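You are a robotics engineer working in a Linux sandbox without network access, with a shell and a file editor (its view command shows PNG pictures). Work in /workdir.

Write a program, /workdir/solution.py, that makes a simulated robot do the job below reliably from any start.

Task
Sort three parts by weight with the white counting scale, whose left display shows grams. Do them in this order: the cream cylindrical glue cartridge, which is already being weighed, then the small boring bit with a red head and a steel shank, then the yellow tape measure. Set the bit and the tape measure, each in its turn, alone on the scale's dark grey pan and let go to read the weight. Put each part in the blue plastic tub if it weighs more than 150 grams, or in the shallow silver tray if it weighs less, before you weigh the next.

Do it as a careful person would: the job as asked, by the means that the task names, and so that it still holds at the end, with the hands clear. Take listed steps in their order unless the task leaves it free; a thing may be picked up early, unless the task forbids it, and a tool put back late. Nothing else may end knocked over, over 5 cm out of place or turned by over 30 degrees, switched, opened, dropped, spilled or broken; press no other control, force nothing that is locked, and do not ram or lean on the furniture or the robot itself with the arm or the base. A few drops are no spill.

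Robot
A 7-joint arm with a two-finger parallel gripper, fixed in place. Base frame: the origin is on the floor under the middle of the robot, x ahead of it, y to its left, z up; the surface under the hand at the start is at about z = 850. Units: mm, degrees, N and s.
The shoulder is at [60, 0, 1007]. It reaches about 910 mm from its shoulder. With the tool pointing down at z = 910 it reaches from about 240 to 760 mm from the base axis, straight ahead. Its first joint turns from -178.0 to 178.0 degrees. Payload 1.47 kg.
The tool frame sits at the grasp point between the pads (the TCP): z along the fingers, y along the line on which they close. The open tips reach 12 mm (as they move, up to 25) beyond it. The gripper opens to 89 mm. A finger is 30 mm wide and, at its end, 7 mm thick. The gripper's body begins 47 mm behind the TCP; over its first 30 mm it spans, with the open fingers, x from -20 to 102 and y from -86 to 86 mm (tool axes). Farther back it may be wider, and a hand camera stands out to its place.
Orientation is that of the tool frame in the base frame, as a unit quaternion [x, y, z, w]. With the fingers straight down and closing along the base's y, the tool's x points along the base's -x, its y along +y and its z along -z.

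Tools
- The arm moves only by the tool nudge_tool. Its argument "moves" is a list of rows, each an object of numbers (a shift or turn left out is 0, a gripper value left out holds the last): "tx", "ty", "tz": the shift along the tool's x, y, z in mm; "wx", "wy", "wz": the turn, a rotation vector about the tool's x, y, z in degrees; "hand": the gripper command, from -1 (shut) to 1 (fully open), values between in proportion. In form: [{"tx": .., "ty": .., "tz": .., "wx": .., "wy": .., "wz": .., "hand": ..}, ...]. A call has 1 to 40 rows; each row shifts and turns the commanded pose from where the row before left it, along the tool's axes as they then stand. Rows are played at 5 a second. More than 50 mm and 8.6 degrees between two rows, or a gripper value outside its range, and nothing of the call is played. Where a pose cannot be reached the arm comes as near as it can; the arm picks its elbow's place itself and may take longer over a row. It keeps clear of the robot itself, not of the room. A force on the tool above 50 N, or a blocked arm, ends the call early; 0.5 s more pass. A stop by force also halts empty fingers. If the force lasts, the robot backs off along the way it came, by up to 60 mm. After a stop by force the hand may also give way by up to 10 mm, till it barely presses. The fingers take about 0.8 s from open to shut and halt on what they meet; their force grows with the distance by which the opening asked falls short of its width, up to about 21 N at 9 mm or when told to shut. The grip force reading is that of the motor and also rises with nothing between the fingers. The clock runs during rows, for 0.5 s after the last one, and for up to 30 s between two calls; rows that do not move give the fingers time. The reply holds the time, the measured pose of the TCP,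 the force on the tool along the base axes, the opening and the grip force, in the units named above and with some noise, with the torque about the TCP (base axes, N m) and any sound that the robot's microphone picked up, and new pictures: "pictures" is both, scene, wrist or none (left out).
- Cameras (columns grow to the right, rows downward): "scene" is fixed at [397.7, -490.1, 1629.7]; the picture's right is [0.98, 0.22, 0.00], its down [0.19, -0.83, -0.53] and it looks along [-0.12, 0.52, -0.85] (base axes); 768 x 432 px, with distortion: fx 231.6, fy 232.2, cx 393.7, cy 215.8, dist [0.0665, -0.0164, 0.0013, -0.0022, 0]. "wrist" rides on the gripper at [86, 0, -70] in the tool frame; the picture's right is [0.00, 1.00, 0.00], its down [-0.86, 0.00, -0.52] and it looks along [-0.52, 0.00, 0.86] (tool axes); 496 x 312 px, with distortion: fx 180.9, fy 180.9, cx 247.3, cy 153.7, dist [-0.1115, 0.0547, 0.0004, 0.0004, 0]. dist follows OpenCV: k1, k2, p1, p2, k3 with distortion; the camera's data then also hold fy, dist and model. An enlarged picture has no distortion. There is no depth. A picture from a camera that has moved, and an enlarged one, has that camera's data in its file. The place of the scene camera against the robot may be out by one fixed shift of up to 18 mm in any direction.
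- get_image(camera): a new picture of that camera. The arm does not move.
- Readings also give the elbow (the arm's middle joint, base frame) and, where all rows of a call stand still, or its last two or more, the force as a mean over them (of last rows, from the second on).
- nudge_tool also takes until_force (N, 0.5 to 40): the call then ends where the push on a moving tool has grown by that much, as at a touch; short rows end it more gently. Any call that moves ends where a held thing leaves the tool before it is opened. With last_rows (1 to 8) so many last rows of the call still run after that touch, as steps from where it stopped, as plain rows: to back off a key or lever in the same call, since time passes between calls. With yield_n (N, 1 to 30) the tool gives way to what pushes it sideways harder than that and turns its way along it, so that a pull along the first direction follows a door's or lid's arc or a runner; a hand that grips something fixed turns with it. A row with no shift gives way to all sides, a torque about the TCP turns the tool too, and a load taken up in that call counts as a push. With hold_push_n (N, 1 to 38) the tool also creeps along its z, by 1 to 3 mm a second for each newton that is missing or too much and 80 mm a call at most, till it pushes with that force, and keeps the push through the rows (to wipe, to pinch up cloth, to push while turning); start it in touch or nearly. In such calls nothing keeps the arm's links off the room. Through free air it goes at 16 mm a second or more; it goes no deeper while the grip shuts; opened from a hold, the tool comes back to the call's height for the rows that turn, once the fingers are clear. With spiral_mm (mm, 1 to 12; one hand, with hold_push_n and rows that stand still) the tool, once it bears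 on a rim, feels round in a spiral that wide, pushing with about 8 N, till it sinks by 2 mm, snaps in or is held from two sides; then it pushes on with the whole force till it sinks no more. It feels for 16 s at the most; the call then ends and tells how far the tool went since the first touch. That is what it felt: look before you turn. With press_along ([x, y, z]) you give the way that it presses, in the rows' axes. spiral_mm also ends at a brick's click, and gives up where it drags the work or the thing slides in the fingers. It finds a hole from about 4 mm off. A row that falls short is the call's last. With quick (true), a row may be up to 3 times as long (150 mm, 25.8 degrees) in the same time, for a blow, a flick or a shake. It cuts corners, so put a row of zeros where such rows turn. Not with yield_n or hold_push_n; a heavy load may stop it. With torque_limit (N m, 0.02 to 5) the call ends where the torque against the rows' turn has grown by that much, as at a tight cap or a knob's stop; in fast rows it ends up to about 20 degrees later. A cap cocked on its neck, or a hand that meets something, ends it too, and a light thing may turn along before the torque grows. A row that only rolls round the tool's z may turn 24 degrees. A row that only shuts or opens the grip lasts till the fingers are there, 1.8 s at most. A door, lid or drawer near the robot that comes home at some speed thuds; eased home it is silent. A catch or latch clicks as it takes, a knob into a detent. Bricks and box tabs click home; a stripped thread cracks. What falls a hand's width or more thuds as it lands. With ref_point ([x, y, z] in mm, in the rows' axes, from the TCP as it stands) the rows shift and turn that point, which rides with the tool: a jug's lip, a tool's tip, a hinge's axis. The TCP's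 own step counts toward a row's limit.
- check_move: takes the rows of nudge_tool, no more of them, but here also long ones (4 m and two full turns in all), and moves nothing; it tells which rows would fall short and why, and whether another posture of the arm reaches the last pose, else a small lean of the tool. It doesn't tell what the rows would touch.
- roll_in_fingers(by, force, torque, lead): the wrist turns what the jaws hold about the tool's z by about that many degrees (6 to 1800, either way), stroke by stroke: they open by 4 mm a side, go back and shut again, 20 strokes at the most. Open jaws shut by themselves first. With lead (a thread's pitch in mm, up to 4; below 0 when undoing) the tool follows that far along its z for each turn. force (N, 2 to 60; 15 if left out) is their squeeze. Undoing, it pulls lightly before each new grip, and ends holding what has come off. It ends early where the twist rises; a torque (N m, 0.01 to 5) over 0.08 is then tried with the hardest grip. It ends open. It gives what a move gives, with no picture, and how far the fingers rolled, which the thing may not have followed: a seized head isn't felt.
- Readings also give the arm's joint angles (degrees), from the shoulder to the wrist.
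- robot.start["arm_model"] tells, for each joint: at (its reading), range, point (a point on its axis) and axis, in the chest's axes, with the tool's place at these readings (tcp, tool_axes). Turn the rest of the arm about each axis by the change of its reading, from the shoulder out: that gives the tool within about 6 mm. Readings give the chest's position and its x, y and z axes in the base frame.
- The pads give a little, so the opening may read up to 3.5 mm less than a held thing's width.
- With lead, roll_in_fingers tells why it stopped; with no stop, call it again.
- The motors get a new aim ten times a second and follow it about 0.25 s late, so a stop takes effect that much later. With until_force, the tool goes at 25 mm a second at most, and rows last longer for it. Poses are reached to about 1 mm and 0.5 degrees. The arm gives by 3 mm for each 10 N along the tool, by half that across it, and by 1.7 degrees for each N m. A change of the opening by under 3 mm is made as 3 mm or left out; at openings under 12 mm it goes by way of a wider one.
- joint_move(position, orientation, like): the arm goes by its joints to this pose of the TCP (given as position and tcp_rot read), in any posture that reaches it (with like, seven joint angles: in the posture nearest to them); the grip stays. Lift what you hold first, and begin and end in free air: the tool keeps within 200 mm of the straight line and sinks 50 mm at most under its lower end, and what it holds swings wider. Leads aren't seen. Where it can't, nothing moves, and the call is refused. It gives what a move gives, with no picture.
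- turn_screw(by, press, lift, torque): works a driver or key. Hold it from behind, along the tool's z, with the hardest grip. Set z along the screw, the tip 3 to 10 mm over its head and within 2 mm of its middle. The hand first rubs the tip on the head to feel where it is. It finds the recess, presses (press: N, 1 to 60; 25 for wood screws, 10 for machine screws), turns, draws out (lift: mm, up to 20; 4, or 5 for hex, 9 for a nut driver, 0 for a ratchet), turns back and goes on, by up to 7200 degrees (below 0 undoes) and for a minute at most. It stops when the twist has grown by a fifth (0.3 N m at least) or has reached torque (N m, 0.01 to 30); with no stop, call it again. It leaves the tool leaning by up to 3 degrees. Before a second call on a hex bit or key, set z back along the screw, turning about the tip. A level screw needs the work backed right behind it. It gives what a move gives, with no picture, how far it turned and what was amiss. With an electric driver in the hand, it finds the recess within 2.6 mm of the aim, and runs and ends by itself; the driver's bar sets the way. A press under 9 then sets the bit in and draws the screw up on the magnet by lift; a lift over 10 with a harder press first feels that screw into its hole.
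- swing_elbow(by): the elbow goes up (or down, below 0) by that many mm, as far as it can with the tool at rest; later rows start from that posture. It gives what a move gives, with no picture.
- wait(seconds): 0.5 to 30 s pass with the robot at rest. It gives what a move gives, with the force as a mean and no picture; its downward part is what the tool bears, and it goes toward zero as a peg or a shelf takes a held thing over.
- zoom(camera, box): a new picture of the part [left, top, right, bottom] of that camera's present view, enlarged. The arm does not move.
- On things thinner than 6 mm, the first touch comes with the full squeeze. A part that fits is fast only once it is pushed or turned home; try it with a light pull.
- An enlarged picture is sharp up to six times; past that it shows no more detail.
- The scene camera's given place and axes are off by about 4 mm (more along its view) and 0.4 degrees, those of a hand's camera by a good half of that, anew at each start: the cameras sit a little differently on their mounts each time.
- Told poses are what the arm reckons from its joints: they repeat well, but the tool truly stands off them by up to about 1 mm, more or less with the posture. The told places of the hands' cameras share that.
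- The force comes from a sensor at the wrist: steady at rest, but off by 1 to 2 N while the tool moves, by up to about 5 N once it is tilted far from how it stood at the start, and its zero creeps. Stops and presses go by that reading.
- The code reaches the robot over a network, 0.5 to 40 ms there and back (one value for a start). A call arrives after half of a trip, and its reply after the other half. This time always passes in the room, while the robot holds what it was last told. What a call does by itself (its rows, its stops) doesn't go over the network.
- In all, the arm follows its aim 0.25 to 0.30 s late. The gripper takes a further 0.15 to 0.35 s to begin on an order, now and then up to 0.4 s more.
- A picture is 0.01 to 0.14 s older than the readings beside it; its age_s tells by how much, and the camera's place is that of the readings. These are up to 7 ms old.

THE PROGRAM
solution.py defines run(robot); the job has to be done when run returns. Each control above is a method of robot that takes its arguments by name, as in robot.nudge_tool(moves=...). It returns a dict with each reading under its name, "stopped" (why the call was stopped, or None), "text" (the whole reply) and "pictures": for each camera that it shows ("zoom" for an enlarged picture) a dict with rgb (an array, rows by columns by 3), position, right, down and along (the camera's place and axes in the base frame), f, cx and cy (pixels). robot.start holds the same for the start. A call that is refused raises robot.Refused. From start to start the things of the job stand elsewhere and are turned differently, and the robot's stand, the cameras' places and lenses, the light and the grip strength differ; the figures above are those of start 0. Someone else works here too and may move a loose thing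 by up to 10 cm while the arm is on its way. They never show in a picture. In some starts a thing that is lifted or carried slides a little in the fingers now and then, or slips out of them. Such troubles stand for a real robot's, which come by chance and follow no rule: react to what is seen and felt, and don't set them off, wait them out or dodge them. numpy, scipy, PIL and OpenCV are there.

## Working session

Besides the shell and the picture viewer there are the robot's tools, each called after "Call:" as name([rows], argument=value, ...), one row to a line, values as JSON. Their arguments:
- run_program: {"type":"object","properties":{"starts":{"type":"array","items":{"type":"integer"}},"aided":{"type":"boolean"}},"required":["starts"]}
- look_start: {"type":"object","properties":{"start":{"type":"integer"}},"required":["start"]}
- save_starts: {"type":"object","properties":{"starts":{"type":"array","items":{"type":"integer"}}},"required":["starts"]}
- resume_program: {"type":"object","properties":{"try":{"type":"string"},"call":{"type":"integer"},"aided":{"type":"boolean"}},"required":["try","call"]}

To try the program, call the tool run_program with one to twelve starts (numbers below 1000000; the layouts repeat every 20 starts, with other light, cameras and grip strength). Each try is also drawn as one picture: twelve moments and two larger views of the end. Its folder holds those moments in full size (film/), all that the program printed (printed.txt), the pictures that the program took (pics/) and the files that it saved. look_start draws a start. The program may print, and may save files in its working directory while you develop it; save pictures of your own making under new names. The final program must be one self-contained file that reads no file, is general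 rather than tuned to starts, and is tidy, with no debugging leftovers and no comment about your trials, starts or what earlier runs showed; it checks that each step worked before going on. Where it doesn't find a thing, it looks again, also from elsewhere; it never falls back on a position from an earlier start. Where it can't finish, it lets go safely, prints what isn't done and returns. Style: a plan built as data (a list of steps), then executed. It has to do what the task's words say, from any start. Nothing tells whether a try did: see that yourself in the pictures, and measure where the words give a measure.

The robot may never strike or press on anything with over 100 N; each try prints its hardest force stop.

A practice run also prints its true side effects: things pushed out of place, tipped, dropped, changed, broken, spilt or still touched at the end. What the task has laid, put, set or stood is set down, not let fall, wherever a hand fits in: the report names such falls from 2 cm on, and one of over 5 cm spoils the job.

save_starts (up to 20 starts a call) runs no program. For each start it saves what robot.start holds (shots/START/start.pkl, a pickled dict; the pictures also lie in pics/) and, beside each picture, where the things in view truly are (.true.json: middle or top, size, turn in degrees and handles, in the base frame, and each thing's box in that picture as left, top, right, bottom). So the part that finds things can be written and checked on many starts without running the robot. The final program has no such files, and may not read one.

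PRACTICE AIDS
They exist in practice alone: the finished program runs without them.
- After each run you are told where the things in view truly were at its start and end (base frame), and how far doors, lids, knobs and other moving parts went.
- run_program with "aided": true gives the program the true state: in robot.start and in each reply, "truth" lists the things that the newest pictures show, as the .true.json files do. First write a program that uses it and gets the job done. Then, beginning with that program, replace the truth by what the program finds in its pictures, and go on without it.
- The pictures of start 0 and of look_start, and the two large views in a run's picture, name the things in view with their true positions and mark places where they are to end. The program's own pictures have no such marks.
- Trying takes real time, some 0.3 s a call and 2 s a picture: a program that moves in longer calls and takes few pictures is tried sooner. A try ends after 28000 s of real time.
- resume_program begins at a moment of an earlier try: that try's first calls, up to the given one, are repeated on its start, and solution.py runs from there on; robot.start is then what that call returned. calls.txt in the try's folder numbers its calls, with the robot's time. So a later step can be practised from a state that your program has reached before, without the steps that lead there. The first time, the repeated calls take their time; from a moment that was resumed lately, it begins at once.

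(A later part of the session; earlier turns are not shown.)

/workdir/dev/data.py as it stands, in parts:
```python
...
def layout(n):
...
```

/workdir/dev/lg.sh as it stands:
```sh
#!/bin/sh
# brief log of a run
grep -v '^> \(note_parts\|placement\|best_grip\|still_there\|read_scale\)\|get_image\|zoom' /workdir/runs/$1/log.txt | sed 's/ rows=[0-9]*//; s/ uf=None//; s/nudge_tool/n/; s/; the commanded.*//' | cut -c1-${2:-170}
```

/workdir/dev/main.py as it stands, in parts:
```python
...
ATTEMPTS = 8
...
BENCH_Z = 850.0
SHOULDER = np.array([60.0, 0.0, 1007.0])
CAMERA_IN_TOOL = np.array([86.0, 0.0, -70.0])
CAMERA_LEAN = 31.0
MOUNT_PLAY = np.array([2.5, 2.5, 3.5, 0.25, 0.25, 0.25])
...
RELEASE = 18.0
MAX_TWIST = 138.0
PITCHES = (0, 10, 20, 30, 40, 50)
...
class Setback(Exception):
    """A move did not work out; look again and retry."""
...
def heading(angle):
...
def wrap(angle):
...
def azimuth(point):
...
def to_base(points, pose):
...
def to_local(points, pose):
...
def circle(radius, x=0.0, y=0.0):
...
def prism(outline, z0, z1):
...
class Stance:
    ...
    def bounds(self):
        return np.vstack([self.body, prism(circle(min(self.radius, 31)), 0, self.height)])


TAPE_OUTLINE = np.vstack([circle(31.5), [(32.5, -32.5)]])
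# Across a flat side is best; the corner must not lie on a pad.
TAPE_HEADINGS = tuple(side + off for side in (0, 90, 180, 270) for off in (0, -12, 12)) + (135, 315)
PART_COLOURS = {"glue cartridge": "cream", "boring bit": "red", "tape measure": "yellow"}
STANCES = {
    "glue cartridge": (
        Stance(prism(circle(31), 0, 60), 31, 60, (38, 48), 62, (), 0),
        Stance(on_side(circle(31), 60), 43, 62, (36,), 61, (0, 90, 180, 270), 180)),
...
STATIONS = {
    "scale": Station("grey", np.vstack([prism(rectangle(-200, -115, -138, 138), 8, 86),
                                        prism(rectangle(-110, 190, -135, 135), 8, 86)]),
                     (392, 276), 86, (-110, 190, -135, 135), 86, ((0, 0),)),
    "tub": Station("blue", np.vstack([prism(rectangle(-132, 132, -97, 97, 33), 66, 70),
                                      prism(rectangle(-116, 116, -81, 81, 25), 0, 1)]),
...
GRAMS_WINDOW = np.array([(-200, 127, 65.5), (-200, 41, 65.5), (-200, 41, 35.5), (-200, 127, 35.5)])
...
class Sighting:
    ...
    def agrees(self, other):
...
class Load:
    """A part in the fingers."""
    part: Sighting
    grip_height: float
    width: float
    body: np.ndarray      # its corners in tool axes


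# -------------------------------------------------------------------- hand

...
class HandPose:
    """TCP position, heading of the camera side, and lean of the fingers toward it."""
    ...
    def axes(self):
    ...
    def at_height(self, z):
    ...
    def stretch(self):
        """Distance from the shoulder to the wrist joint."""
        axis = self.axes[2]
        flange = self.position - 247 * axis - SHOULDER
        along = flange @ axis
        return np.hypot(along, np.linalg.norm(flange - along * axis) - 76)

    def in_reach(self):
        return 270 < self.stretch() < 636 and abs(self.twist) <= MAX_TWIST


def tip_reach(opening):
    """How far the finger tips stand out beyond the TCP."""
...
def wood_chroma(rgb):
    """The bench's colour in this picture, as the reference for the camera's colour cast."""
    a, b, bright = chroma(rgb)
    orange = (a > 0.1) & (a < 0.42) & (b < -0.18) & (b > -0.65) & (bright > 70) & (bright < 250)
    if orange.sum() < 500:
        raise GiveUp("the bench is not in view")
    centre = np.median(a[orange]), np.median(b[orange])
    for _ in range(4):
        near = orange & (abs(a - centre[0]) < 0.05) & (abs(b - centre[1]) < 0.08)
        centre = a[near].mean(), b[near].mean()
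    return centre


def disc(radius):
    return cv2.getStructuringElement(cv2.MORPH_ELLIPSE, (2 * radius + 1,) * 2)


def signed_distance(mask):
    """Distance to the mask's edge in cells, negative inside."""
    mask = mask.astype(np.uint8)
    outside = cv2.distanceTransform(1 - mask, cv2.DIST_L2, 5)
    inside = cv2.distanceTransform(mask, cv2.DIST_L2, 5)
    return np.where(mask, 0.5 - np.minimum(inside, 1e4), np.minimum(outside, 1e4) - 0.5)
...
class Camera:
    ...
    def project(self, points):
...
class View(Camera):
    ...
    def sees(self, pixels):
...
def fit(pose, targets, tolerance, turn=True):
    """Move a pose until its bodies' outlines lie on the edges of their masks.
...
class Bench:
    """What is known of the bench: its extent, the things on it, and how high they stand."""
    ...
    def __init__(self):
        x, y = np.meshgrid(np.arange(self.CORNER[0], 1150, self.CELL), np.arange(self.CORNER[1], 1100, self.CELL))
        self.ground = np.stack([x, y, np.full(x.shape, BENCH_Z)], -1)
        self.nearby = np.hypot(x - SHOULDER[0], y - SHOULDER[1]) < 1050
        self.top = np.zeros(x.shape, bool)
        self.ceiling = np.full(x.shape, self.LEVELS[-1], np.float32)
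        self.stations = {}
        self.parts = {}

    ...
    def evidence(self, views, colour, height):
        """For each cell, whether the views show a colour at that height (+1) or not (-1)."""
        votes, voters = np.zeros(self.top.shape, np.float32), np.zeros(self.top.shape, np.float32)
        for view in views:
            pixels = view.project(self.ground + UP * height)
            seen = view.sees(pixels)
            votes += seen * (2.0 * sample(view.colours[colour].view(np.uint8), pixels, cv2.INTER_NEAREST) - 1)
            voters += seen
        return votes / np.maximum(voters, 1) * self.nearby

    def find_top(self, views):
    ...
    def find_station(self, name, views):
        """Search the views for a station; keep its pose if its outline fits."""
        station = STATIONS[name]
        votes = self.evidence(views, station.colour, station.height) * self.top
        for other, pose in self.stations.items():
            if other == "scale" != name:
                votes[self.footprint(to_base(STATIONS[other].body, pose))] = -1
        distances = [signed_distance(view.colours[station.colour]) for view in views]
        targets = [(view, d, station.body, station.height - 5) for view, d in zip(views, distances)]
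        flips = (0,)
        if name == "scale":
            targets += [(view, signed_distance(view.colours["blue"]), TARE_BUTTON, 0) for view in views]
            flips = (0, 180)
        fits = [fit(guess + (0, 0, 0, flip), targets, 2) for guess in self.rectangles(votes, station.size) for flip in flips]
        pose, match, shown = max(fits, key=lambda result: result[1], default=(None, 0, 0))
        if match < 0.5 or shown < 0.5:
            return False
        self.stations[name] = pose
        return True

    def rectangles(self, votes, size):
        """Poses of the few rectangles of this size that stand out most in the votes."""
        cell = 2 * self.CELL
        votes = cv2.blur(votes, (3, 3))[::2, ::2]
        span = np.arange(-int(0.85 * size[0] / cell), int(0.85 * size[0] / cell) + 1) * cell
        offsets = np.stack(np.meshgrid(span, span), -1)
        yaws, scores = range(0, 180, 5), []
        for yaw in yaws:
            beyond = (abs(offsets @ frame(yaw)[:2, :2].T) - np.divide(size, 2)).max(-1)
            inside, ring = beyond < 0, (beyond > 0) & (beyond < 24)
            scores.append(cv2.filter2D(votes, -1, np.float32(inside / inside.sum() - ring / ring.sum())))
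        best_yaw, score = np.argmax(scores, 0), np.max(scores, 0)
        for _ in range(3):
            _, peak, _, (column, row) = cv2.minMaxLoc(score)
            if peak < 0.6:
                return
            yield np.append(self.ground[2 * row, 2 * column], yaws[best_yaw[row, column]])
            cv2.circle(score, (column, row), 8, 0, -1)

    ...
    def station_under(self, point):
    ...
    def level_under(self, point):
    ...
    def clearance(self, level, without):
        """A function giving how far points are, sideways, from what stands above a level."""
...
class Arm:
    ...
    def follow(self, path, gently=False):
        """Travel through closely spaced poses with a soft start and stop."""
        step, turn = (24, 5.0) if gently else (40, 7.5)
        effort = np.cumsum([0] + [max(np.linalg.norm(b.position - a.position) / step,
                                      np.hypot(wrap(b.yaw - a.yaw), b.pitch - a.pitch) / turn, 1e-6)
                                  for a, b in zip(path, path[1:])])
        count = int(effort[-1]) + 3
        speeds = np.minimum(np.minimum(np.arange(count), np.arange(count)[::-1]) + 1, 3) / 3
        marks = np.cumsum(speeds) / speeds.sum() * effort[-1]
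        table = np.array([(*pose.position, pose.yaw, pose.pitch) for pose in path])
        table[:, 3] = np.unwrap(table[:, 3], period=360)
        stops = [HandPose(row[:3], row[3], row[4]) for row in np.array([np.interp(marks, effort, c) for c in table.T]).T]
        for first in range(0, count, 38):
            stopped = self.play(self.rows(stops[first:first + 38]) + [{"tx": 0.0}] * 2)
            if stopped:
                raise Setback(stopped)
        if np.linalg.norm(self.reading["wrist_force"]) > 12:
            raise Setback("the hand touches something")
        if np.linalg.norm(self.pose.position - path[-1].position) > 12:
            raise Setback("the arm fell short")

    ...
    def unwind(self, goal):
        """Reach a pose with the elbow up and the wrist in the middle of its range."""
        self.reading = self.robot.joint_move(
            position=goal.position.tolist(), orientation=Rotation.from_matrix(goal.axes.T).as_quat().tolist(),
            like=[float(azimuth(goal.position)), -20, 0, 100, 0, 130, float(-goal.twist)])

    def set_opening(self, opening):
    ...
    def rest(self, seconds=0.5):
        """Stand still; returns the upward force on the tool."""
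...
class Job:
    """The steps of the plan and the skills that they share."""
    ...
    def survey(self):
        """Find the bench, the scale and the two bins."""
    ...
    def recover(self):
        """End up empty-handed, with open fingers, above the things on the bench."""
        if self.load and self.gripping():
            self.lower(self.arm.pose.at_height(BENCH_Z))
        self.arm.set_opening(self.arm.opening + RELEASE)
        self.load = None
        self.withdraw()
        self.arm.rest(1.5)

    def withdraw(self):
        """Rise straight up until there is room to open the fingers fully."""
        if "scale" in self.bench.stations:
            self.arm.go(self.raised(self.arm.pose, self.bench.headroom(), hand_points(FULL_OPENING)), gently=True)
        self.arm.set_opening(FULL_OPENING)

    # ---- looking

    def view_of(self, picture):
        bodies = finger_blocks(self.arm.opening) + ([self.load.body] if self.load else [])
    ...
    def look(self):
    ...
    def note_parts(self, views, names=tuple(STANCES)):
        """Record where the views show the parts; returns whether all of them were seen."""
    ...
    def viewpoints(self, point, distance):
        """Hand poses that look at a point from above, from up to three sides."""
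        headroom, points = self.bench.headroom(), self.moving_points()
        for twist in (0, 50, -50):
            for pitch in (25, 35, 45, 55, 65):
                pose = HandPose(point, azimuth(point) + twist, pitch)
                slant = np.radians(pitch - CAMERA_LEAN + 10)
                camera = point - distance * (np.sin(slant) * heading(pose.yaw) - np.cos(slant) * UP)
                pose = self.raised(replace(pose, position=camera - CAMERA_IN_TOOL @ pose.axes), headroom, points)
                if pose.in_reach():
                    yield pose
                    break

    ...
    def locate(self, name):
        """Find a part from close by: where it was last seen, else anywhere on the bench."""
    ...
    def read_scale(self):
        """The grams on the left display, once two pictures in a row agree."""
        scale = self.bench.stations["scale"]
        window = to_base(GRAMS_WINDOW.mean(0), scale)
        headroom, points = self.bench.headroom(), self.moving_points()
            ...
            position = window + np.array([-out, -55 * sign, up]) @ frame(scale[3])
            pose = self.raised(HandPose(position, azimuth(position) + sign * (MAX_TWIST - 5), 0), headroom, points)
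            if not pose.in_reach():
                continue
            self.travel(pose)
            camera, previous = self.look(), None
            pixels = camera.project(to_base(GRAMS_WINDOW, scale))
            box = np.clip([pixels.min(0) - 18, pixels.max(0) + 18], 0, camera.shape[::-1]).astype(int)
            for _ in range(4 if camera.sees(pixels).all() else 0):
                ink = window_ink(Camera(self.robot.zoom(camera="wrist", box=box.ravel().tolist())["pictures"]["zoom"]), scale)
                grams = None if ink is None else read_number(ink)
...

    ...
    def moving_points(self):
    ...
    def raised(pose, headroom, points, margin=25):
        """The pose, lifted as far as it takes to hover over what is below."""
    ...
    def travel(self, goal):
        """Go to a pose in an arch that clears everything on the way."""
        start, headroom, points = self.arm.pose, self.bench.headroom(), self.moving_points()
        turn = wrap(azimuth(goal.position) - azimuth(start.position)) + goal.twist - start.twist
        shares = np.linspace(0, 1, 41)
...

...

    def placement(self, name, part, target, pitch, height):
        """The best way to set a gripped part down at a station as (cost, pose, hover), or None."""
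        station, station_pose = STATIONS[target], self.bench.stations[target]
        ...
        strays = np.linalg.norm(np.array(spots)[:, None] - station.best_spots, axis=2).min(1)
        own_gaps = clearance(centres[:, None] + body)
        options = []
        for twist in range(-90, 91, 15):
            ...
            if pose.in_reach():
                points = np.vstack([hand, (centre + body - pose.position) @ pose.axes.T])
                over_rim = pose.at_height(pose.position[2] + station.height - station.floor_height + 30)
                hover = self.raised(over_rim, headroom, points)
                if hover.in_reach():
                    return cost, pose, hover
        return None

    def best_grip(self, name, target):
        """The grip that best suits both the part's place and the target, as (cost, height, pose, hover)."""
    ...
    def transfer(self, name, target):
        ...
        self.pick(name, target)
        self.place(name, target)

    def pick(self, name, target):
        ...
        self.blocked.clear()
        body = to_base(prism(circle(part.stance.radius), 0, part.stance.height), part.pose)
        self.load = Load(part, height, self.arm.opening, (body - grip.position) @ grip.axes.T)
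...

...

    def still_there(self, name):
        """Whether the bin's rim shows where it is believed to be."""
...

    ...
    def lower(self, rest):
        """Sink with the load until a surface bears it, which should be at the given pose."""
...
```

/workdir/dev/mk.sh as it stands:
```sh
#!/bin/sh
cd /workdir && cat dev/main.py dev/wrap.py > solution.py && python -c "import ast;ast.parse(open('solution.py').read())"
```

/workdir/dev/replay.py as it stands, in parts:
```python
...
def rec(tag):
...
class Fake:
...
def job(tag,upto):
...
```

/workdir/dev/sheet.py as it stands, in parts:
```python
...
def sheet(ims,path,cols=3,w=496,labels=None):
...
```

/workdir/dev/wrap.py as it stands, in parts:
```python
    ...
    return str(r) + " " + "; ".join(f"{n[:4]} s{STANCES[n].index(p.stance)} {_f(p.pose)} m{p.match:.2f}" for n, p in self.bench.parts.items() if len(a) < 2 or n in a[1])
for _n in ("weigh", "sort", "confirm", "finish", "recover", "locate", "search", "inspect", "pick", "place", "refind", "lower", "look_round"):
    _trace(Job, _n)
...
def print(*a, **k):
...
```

View /tmp/a.png

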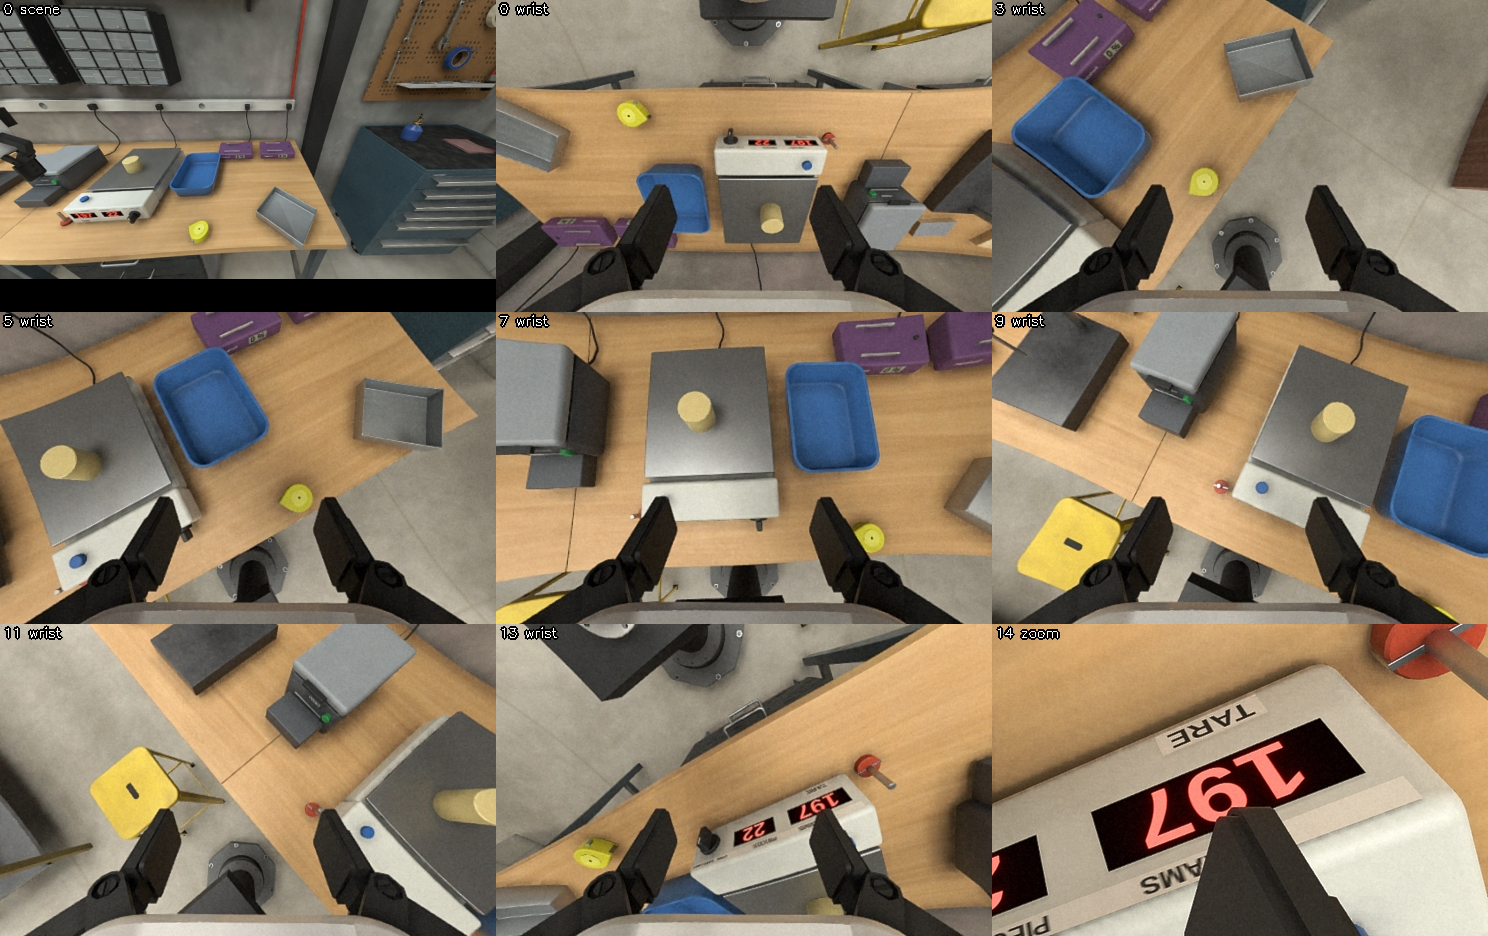

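```bash
cd /workdir/dev; cat > t_a.py <<'E'
from replay import *
f0=M.fit
def f1(*a):
    r=f0(*a)
    if a[1][0][2] is M.STATIONS['tray'].body: print('fit',a[0],r)
    return r
M.fit=f1
V=[]
g0=M.Bench.find_station
def g1(self,name,views):
    V[:]=views
    if name=='tray':
        v=self.evidence(views,'grey',40)*self.top
        im=np.dstack([((v+1)*127).astype(np.uint8)]*3);im[~self.top]=(80,0,0)
        r,c=np.nonzero(self.top);im=im[r.min()-20:r.max()+20,c.min()-20:c.max()+20].transpose(1,0,2)[::-1,::-1]
        cv2.imwrite('/tmp/b.png',cv2.resize(im,None,fx=2,fy=2))
    return g0(self,name,views)
M.Bench.find_station=g1
J=job('011_start4',11)
sheet([np.where(v.colours['grey'][...,None],v.rgb//2+(0,100,0),v.rgb).astype(np.uint8) for v in V],'/tmp/a.png',3,496)
E
python t_a.py
```

```text
fit [ 436. -644.  850.   50.] (array([ 439.2, -654.1,  850. ,   51.8]), np.float64(0.8625944121708067), np.float64(1.0))
fit [508. 756. 850.  90.] (array([515. , 752.7, 850. ,  90.1]), np.float64(0.5458811688698273), np.float64(0.8823529411764706))
fit [652. 748. 850.  90.] (array([650.5, 757.1, 850. ,  90.8]), np.float64(0.913650311813118), np.float64(0.696969696969697))
```

View /tmp/a.png

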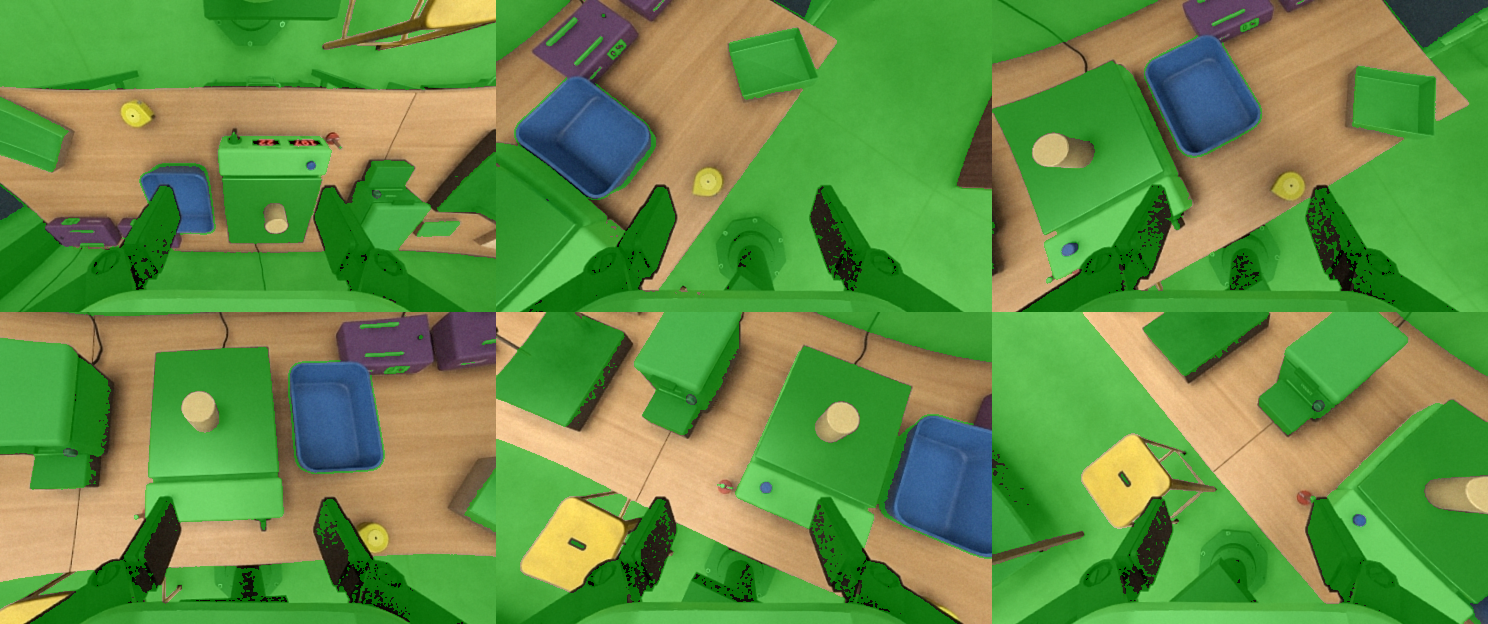

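View /tmp/b.png

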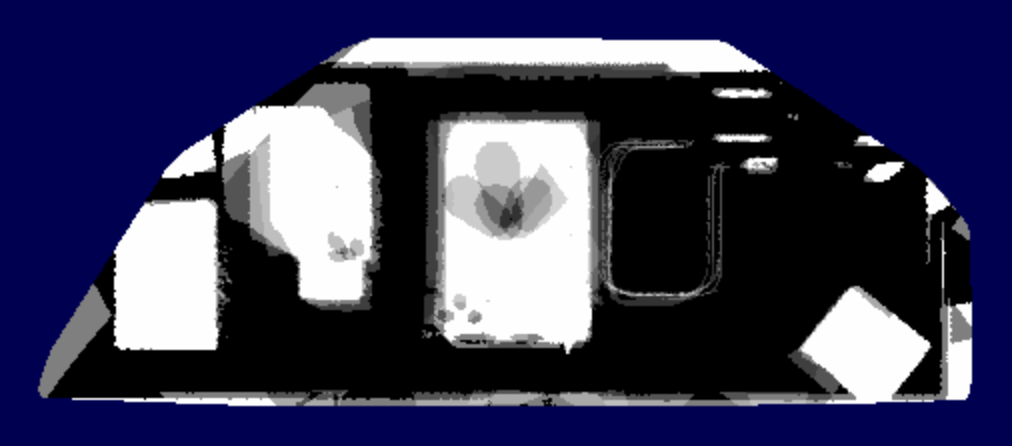

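```bash
cd /workdir/dev; cp main.py main_v1.py; python - <<'E'
s=open('main.py').read()
def rep(a,b,n=1):
    global s
    assert s.count(a)==n,(s.count(a),a)
    s=s.replace(a,b)
# stations: rank by how well the rectangle stands out too, and carry the contents along
rep('''        fits = [fit(guess + (0, 0, 0, flip), targets, 2) for guess in self.rectangles(votes, station.size) for flip in flips]
        pose, match, shown = max(fits, key=lambda result: result[1], default=(None, 0, 0))
        if match < 0.5 or shown < 0.5:
            return False
        self.stations[name] = pose
        return True
''','''        best, best_score = None, 0
        for (guess, contrast), flip in product(self.rectangles(votes, station.size), flips):
            pose, match, shown = fit(guess + (0, 0, 0, flip), targets, 2)
            if match > 0.5 and shown > 0.5 and match * shown * contrast > best_score:
                best, best_score = pose, match * shown * contrast
        if best is not None:
            self.move_station(name, best)
        return best is not None

    def move_station(self, name, pose):
        """Note a station's new pose; what it holds has moved with it."""
        before = self.stations.get(name, pose)
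        turn = 0 if name == "scale" else wrap(2 * (pose[3] - before[3])) / 2
        for part in self.parts.values():
            if self.station_under(part.middle) == name:
                place = to_base(to_local(part.pose[:3], before), np.append(pose[:3], before[3] + turn))
                part.pose = np.append(place, part.pose[3] + turn)
        self.stations[name] = pose
''')
rep('''        """Poses of the few rectangles of this size that stand out most in the votes."""''',
    '''        """The few reachable rectangles of this size that stand out most in the votes, as (pose, contrast)."""''')
rep('''        best_yaw, score = np.argmax(scores, 0), np.max(scores, 0)
''','''        best_yaw, score = np.argmax(scores, 0), np.max(scores, 0) * (self.range[::2, ::2] < REACH)
''')
rep('''            yield np.append(self.ground[2 * row, 2 * column], yaws[best_yaw[row, column]])
''','''            yield np.append(self.ground[2 * row, 2 * column], yaws[best_yaw[row, column]]), peak
''')
rep('''        self.nearby = np.hypot(x - SHOULDER[0], y - SHOULDER[1]) < 1050
''','''        self.range = np.hypot(x - SHOULDER[0], y - SHOULDER[1])
''')
rep('''* self.nearby
''','''* (self.range < REACH + 150)
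''')
rep('''SHOULDER = np.array([60.0, 0.0, 1007.0])
''','''SHOULDER = np.array([60.0, 0.0, 1007.0])
REACH = 900.0
''')
open('main.py','w').write(s)
E
python - <<'E'
import sys;sys.path.insert(0,'/workdir/dev')
from data import *
for n in range(20):
    L=layout(n);print(n,' '.join(f"{k[:4]}({v[0]:.0f},{v[1]:.0f}|{np.hypot(v[0]-60,v[1]):.0f})" for k,v in L.items()), round(L['scale'][3]))
E
grep -h "swing\|elbow" -r /workdir/runs/011_start6/calls.txt | head -3; ./lg.sh 011_start6 | sed -n 1,14p
```

```text
0 cart(548,31|489) bit(592,295|608) tape(348,-255|385) tub(620,-230|605) tray(512,-503|676) scal(600,50|542) 0
1 cart(599,107|550) bit(400,518|620) tape(368,-339|458) tub(640,-190|610) tray(545,-500|697) scal(650,100|598) 0
2 cart(622,12|562) bit(407,106|363) tape(397,-243|415) tub(628,-222|610) tray(622,-503|754) scal(650,100|598) 0
3 cart(692,232|673) bit(469,433|596) tape(435,-50|378) tub(720,-130|673) tray(607,-365|658) scal(700,150|657) 0
4 cart(660,63|603) bit(459,223|457) tape(382,-308|446) tub(670,-230|652) tray(437,-649|751) scal(650,50|592) 0
5 cart(543,112|496) bit(429,454|585) tape(337,-1|277) tub(620,-130|575) tray(526,-430|634) scal(600,150|560) 0
6 cart(741,191|707) bit(492,523|678) tape(464,-320|515) tub(674,-165|636) tray(570,-503|716) scal(700,150|657) 0
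7 cart(719,187|685) bit(414,109|370) tape(491,-113|446) tub(670,-180|636) tray(595,-451|700) scal(650,100|598) 0
8 cart(786,86|731) bit(390,424|537) tape(471,-122|429) tub(670,-180|636) tray(598,-411|677) scal(650,100|598) 0
9 cart(736,19|676) bit(410,123|371) tape(411,-53|355) tub(720,-180|684) tray(733,-473|823) scal(700,100|648) 0
10 cart(640,167|604) bit(477,325|529) tape(415,-236|426) tub(720,-130|673) tray(519,-527|699) scal(700,150|657) 0
11 cart(648,65|592) bit(305,557|609) tape(342,-144|317) tub(620,-180|588) tray(435,-454|589) scal(600,100|549) 0
12 cart(652,249|642) bit(573,394|647) tape(434,-224|436) tub(615,-250|609) tray(527,-540|714) scal(600,150|560) 0
13 cart(528,694|837) bit(32,713|714) tape(345,272|394) tub(641,180|608) tray(856,0|796) scal(425,566|673) 45
14 cart(551,149|513) bit(465,494|639) tape(398,-139|365) tub(636,-159|598) tray(554,-450|668) scal(650,100|598) 0
15 cart(549,5|489) bit(385,465|567) tape(398,-198|392) tub(670,-180|636) tray(463,-611|732) scal(650,100|598) 0
16 cart(570,164|536) bit(569,341|613) tape(364,-217|374) tub(670,-130|624) tray(577,-609|799) scal(650,150|609) 0
17 cart(612,28|553) bit(531,282|549) tape(341,-256|380) tub(541,-229|533) tray(446,-495|628) scal(600,100|549) 0
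18 cart(737,190|703) bit(422,500|617) tape(419,-211|416) tub(670,-180|636) tray(646,-543|799) scal(650,100|598) 0
19 cart(652,97|600) bit(462,225|461) tape(411,-356|500) tub(685,-182|651) tray(703,-429|773) scal(700,100|648) 0
> survey 
   #1 joint_move t=4.2 p=[ 345.1 -307.9 1189.9] w=88.8 F=[-0.2 -0.1  1.7] j=[-108, -54, 34, 128, 50, 66, -37]  
   #2 n t=5.8 p=[ 346.1 -308.1 1189.7] w=88.8 F=[-0.2 -0.1  1.5] j=[-108, -53, 34, 128, 50, 66, -37]  
   #4 n t=8.2 p=[ 447.4 -161.3 1191.4] w=88.8 F=[-0.1 -1.3  2.6] j=[-92, -59, 36, 127, 57, 73, -41]  
   #6 n t=10.6 p=[ 479.3   15.1 1190.3] w=88.8 F=[-0.3 -1.5  2.7] j=[-76, -64, 37, 126, 64, 80, -45]  
   #8 n t=13.0 p=[ 434.1  188.  1190.5] w=88.8 F=[-0.1 -1.9  2.4] j=[-72, -77, 34, 124, 77, 101, -51]  
   #10 n t=15.4 p=[ 322.4  327.3 1189.8] w=88.8 F=[ 0.1 -1.6  2.2] j=[-67, -89, 27, 124, 90, 121, -53]  
< note_parts True glue s0 [742.  194.1 936.    0. ] m0.93; bori s0 [491.8 523.  850.    0. ] m0.98; tape s0 [ 464.1 -322.2  850.    30.7] m0.96
< survey mount [-0.1 -0.3  2.2  0.2  0.3 -0.1] scale [698.3 150.9 850.   -0.1] tub [ 675.2 -162.4  850.    11.8] tray [ 572.9 -503.   850.   171.2]
> weigh glue cartridge
   #12 n t=24.1 p=[ 380.2  188.6 1029.9] w=88.8 F=[-0.3  0.3  0. ] j=[-67, -68, 56, 120, 53, 107, -175]  
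PRINT trying again: the arm fell short
> recover 
   #13 n t=24.9 p=[ 380.3  188.7 1030. ] w=88.8 F=[-0.3  0.3 -0.1] j=[-67, -68, 56, 120, 53, 107, -175]  
```

```bash
cd /workdir/dev; python - <<'E'
s=open('main.py').read()
def rep(a,b,n=1):
    global s
    assert s.count(a)==n,(s.count(a),a)
    s=s.replace(a,b)
s=s.replace('self.range','self.remoteness')
rep('''    """A part in the fingers."""
    part: Sighting
    grip_height: float
    width: float
    body: np.ndarray      # its corners in tool axes
''','''    """A part in the fingers."""
    name: str
    part: Sighting        # as it stood before
    grip_height: float
    width: float
    body: np.ndarray      # corners of the room that it needs, in tool axes
    origin: "HandPose"    # hover over where it stood
''')
rep('''        return np.vstack([self.body, prism(circle(min(self.radius, 31)), 0, self.height)])
''','''        return np.vstack([self.body, prism(circle(min(self.radius, 31)), 0, self.height)])

    def longest_slide(self, grip_height):
        """How far the part can slide down in the fingers and still be held."""
        return self.height - grip_height + tip_reach(self.grip_width)

    def hanging(self, grip_height):
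        """The room that the part needs when it is carried, with a slide allowed for."""
        return prism(circle(self.radius), 15 - self.longest_slide(grip_height), self.height)
''')
rep("return 270 < self.stretch() < 636","return 230 < self.stretch() < 636")
rep('''        """Travel through closely spaced poses with a soft start and stop."""
''','''        """Travel through closely spaced poses with a soft start and stop."""
''')
rep('''-20, 0, 100, 0, 130, float(-goal.twist)])
''','''-40, 0, 130, 0, 47, float(-goal.twist)])

    def raise_elbow(self):
        """Undo the elbow's sideways drift, which uses up the wrist's range."""
        pose = self.pose
        across = heading(azimuth(pose.position - WRIST_LENGTH * pose.axes[2]) + 90)
        if abs((self.reading["elbow"] - SHOULDER) @ across) > 70:
            self.reading = self.robot.swing_elbow(by=200)
''')
rep("flange = self.position - 247 * axis - SHOULDER","flange = self.position - WRIST_LENGTH * axis - SHOULDER")
rep('''REACH = 900.0
''','''REACH = 900.0
WRIST_LENGTH = 247.0
''')
rep('''        if self.load and self.gripping():
            self.lower(self.arm.pose.at_height(BENCH_Z))
        self.arm.set_opening(self.arm.opening + RELEASE)
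        self.load = None
        self.withdraw()
        self.arm.rest(1.5)
''','''        if self.load and self.gripping():
            self.put_back()
        self.arm.set_opening(self.arm.opening + RELEASE)
        self.load = None
        self.withdraw()
        self.arm.rest(1.5)

    def put_back(self):
        """Lower the load where it was taken from, or else where it is."""
        try:
            self.travel(self.load.origin)
        except Setback as trouble:
            print(f"cannot take the {self.load.name} back: {trouble}")
        self.lower(self.arm.pose.at_height(BENCH_Z))
        self.note_load_below()
''')
rep("for pitch in (25, 35, 45, 55, 65):","for pitch in (25, 35, 45, 55, 65, 15, 5):")
rep('''            pose = self.raised(HandPose(position, azimuth(position) + sign * (MAX_TWIST - 5), 0), headroom, points)
''','''            twist = np.clip(wrap(scale[3] - azimuth(position)) + sign * 128, 5 - MAX_TWIST, MAX_TWIST - 5)
            pose = self.raised(HandPose(position, azimuth(position) + twist, 0), headroom, points)
''')
rep('''            pixels = camera.project(to_base(GRAMS_WINDOW, scale))
            box = np.clip([pixels.min(0) - 18, pixels.max(0) + 18], 0, camera.shape[::-1]).astype(int)
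            for _ in range(4 if camera.sees(pixels).all() else 0):
''','''            pixels = camera.project(to_base(np.linspace(GRAMS_WINDOW[[0, 3]], GRAMS_WINDOW[[1, 2]], 8).reshape(-1, 3), scale))
            box = np.clip([pixels.min(0) - 18, pixels.max(0) + 18], 0, camera.shape[::-1]).astype(int)
            for _ in range(4 if camera.sees(pixels).all() else 0):
''')
rep('''        start, headroom, points = self.arm.pose, self.bench.headroom(), self.moving_points()
        turn =''','''        self.arm.raise_elbow()
        start, headroom, points = self.arm.pose, self.bench.headroom(), self.moving_points()
        turn =''')
rep('''    def placement(self, name, part, target, pitch, height):
''','''    def placement(self, name, part, target, pitch, height, avoid=()):
''')
rep('''        own_gaps = clearance(centres[:, None] + body)
''','''        for spot in avoid:
            strays[np.linalg.norm((centres - spot)[:, :2], axis=1) < 18] += 200
        own_gaps = clearance(centres[:, None] + body)
''')
rep('''(centre + body - pose.position) @ pose.axes.T])
''','''(centre + part.stance.hanging(height) - pose.position) @ pose.axes.T])
''')
rep('''        for _ in range(4):
            part = self.bench.parts[name]
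            _, height, grip, hover = self.best_grip(name, target)
            self.travel(hover)
            if not self.note_parts([self.look()], [name]):
                self.locate(name)
            elif self.bench.parts[name].agrees(part):
                break
        else:
            raise Setback(f"the {name} does not stay put")
        part = max(part, self.bench.parts[name], key=lambda sighting: sighting.match)
''','''        for _ in range(4):
            part = self.bench.parts[name]
            _, height, grip, hover = self.best_grip(name, target)
            self.travel(hover)
            if self.note_parts([self.look()], [name]) and self.bench.parts[name].agrees(part):
                break
            # It has been moved, or something hides it from here.
            self.locate(name)
            if self.bench.parts[name].agrees(part):
                self.travel(hover)
                break
        else:
            raise Setback(f"the {name} does not stay put")
        part = max(part, self.bench.parts[name], key=lambda sighting: sighting.match)
''')
a=s.index("        body = to_base(prism(circle(part.stance.radius), 0, part.stance.height), part.pose)")
b=s.index("    def still_there(self, name):")
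s=s[:a]+'''        body = (to_base(part.stance.hanging(height), part.pose) - grip.position) @ grip.axes.T
        self.load = Load(name, part, height, self.arm.opening, body, grip.at_height(hover.position[2]))
        del self.bench.parts[name]
        self.carry(self.arm.go, self.load.origin, gently=True)

    def gripping(self):
        return abs(self.arm.opening - self.load.width) < 7

    def note_load_below(self):
        below = self.arm.pose.position
        pose = np.array([*below[:2], self.bench.level_under(below), 0])
        self.bench.parts[self.load.name] = replace(self.load.part, pose=pose)

    def carry(self, move, *arguments, **options):
        """Make a move with the load; if that is lost, note where it will have fallen."""
        try:
            move(*arguments, **options)
        finally:
            if not self.gripping():
                self.note_load_below()
                self.load = None
        if self.load is None:
            raise Setback("the part slipped out")

    def place(self, target):
        """Carry the load to a station, make sure that this still stands there, and set it down."""
        name, part, height = self.load.name, self.load.part, self.load.grip_height
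        pitch = min(PITCHES, key=lambda p: abs(p - self.arm.pose.pitch))
        tried, previous = [], 0.0
        for _ in range(ATTEMPTS):
            landing = self.placement(name, part, target, pitch, height, tried)
            if landing is None:
                raise Setback(f"the {target} is out of reach")
            _, pose, hover, spot = landing
            self.carry(self.travel, hover)
            if target != "scale" and not self.still_there(target):
                self.carry(self.refind, target, pitch)
                continue
            self.carry(self.lower, pose)
            # An early touch is an obstacle, unless it recurs elsewhere: then the part has slid down.
            shortfall = self.arm.pose.position[2] - pose.position[2]
            if shortfall < 10 or (shortfall < part.stance.longest_slide(height) + 6 and abs(shortfall - previous) < 4):
                break
            previous = shortfall
            tried.append(spot)
            self.blocked.append(pose)
            self.carry(self.arm.go, hover, gently=True)
        else:
            raise Setback(f"the {name} cannot be set down")
        self.arm.set_opening(self.load.width + RELEASE)
        self.bench.parts[name] = replace(part, pose=np.append(spot, part.pose[3] + pose.yaw - self.load.origin.yaw))
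        self.load = None
        self.blocked.clear()
        self.withdraw()

'''+s[b:]
rep("self.place(name, target)","self.place(target)")
rep("                    return cost, pose, hover\n        return None","                    return cost, pose, hover, centre\n        return None")
rep("at a station as (cost, pose, hover), or None","at a station as (cost, pose, hover, spot), or None")
open('main.py','w').write(s)
E
sed -i 's/"lower", "look_round")/"lower", "look_round", "put_back")/' wrap.py
./mk.sh; python - <<'E'
import sys;sys.path.insert(0,'/workdir/dev')
from replay import *
R=rec('011_start6');print(R[2]['rep']['elbow'],type(R[2]['rep']['elbow']))
print(R[2]['rep']['text'])
import glob
for d in sorted(glob.glob('/workdir/runs/01[01]*')):
    t=d.split('/')[-1]+'/'
    J=M.Job(Fake(pickle.load(open(d+'/rec.pkl','rb')),11))
    J.survey();L=__import__('data').layout(int(d.split('start')[1]))
    print(t,[np.round(J.bench.stations[k][:2]-L[k][:2]).tolist() for k in M.STATIONS])
E
```

```text
[152.0, 190.0, 1216.2] <class 'list'>
time: 5.8
position: [346.1, -308.1, 1189.7]
tcp_rot: [0.861, -0.376, 0.312, 0.138]
wrist_force: [-0.3, -0.1, 1.6]
mean force: [-0.23, -0.12, 1.52]
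ft_torque: [0.13, 0.07, 0.04]
grip_width: 88.8
finger_force: 0.1
joint angles: [-107.8, -53.4, 34.5, 127.5, 50.1, 66.1, -36.6]
elbow: [152.0, 190.0, 1216.2]
joints allow a turn about the tool's z of: [220.0, -220.0]
chest position: [-0.2, 0.1, 1007.1]
chest axes: [[1.0, 0.0, 0.0], [0.0, 1.0, 0.0], [0.0, 0.0, 1.0]]
010_start0/ [[-1.0, 0.0], [1.0, 1.0], [1.0, -0.0]]
010_start1/ [[-5.0, 0.0], [-2.0, 3.0], [-0.0, 2.0]]
010_start13/ [[-2.0, -1.0], [-2.0, -2.0], [-1.0, -2.0]]
011_start10/ [[-2.0, 1.0], [-0.0, 2.0], [1.0, 1.0]]
011_start2/ [[-3.0, 0.0], [-1.0, 1.0], [0.0, 0.0]]
011_start3/ [[-4.0, -0.0], [-2.0, 1.0], [0.0, 0.0]]
011_start4/ [[-2.0, 2.0], [0.0, 3.0], [1.0, -2.0]]
011_start5/ [[-3.0, -1.0], [0.0, 1.0], [1.0, -0.0]]
011_start6/ [[-2.0, 1.0], [1.0, 3.0], [3.0, -0.0]]
011_start7/ [[-3.0, 1.0], [-1.0, 2.0], [-1.0, 2.0]]
011_start8/ [[-3.0, 2.0], [-0.0, 0.0], [0.0, -1.0]]
011_start9/ [[-3.0, 0.0], [-0.0, 2.0], [3.0, 4.0]]
```

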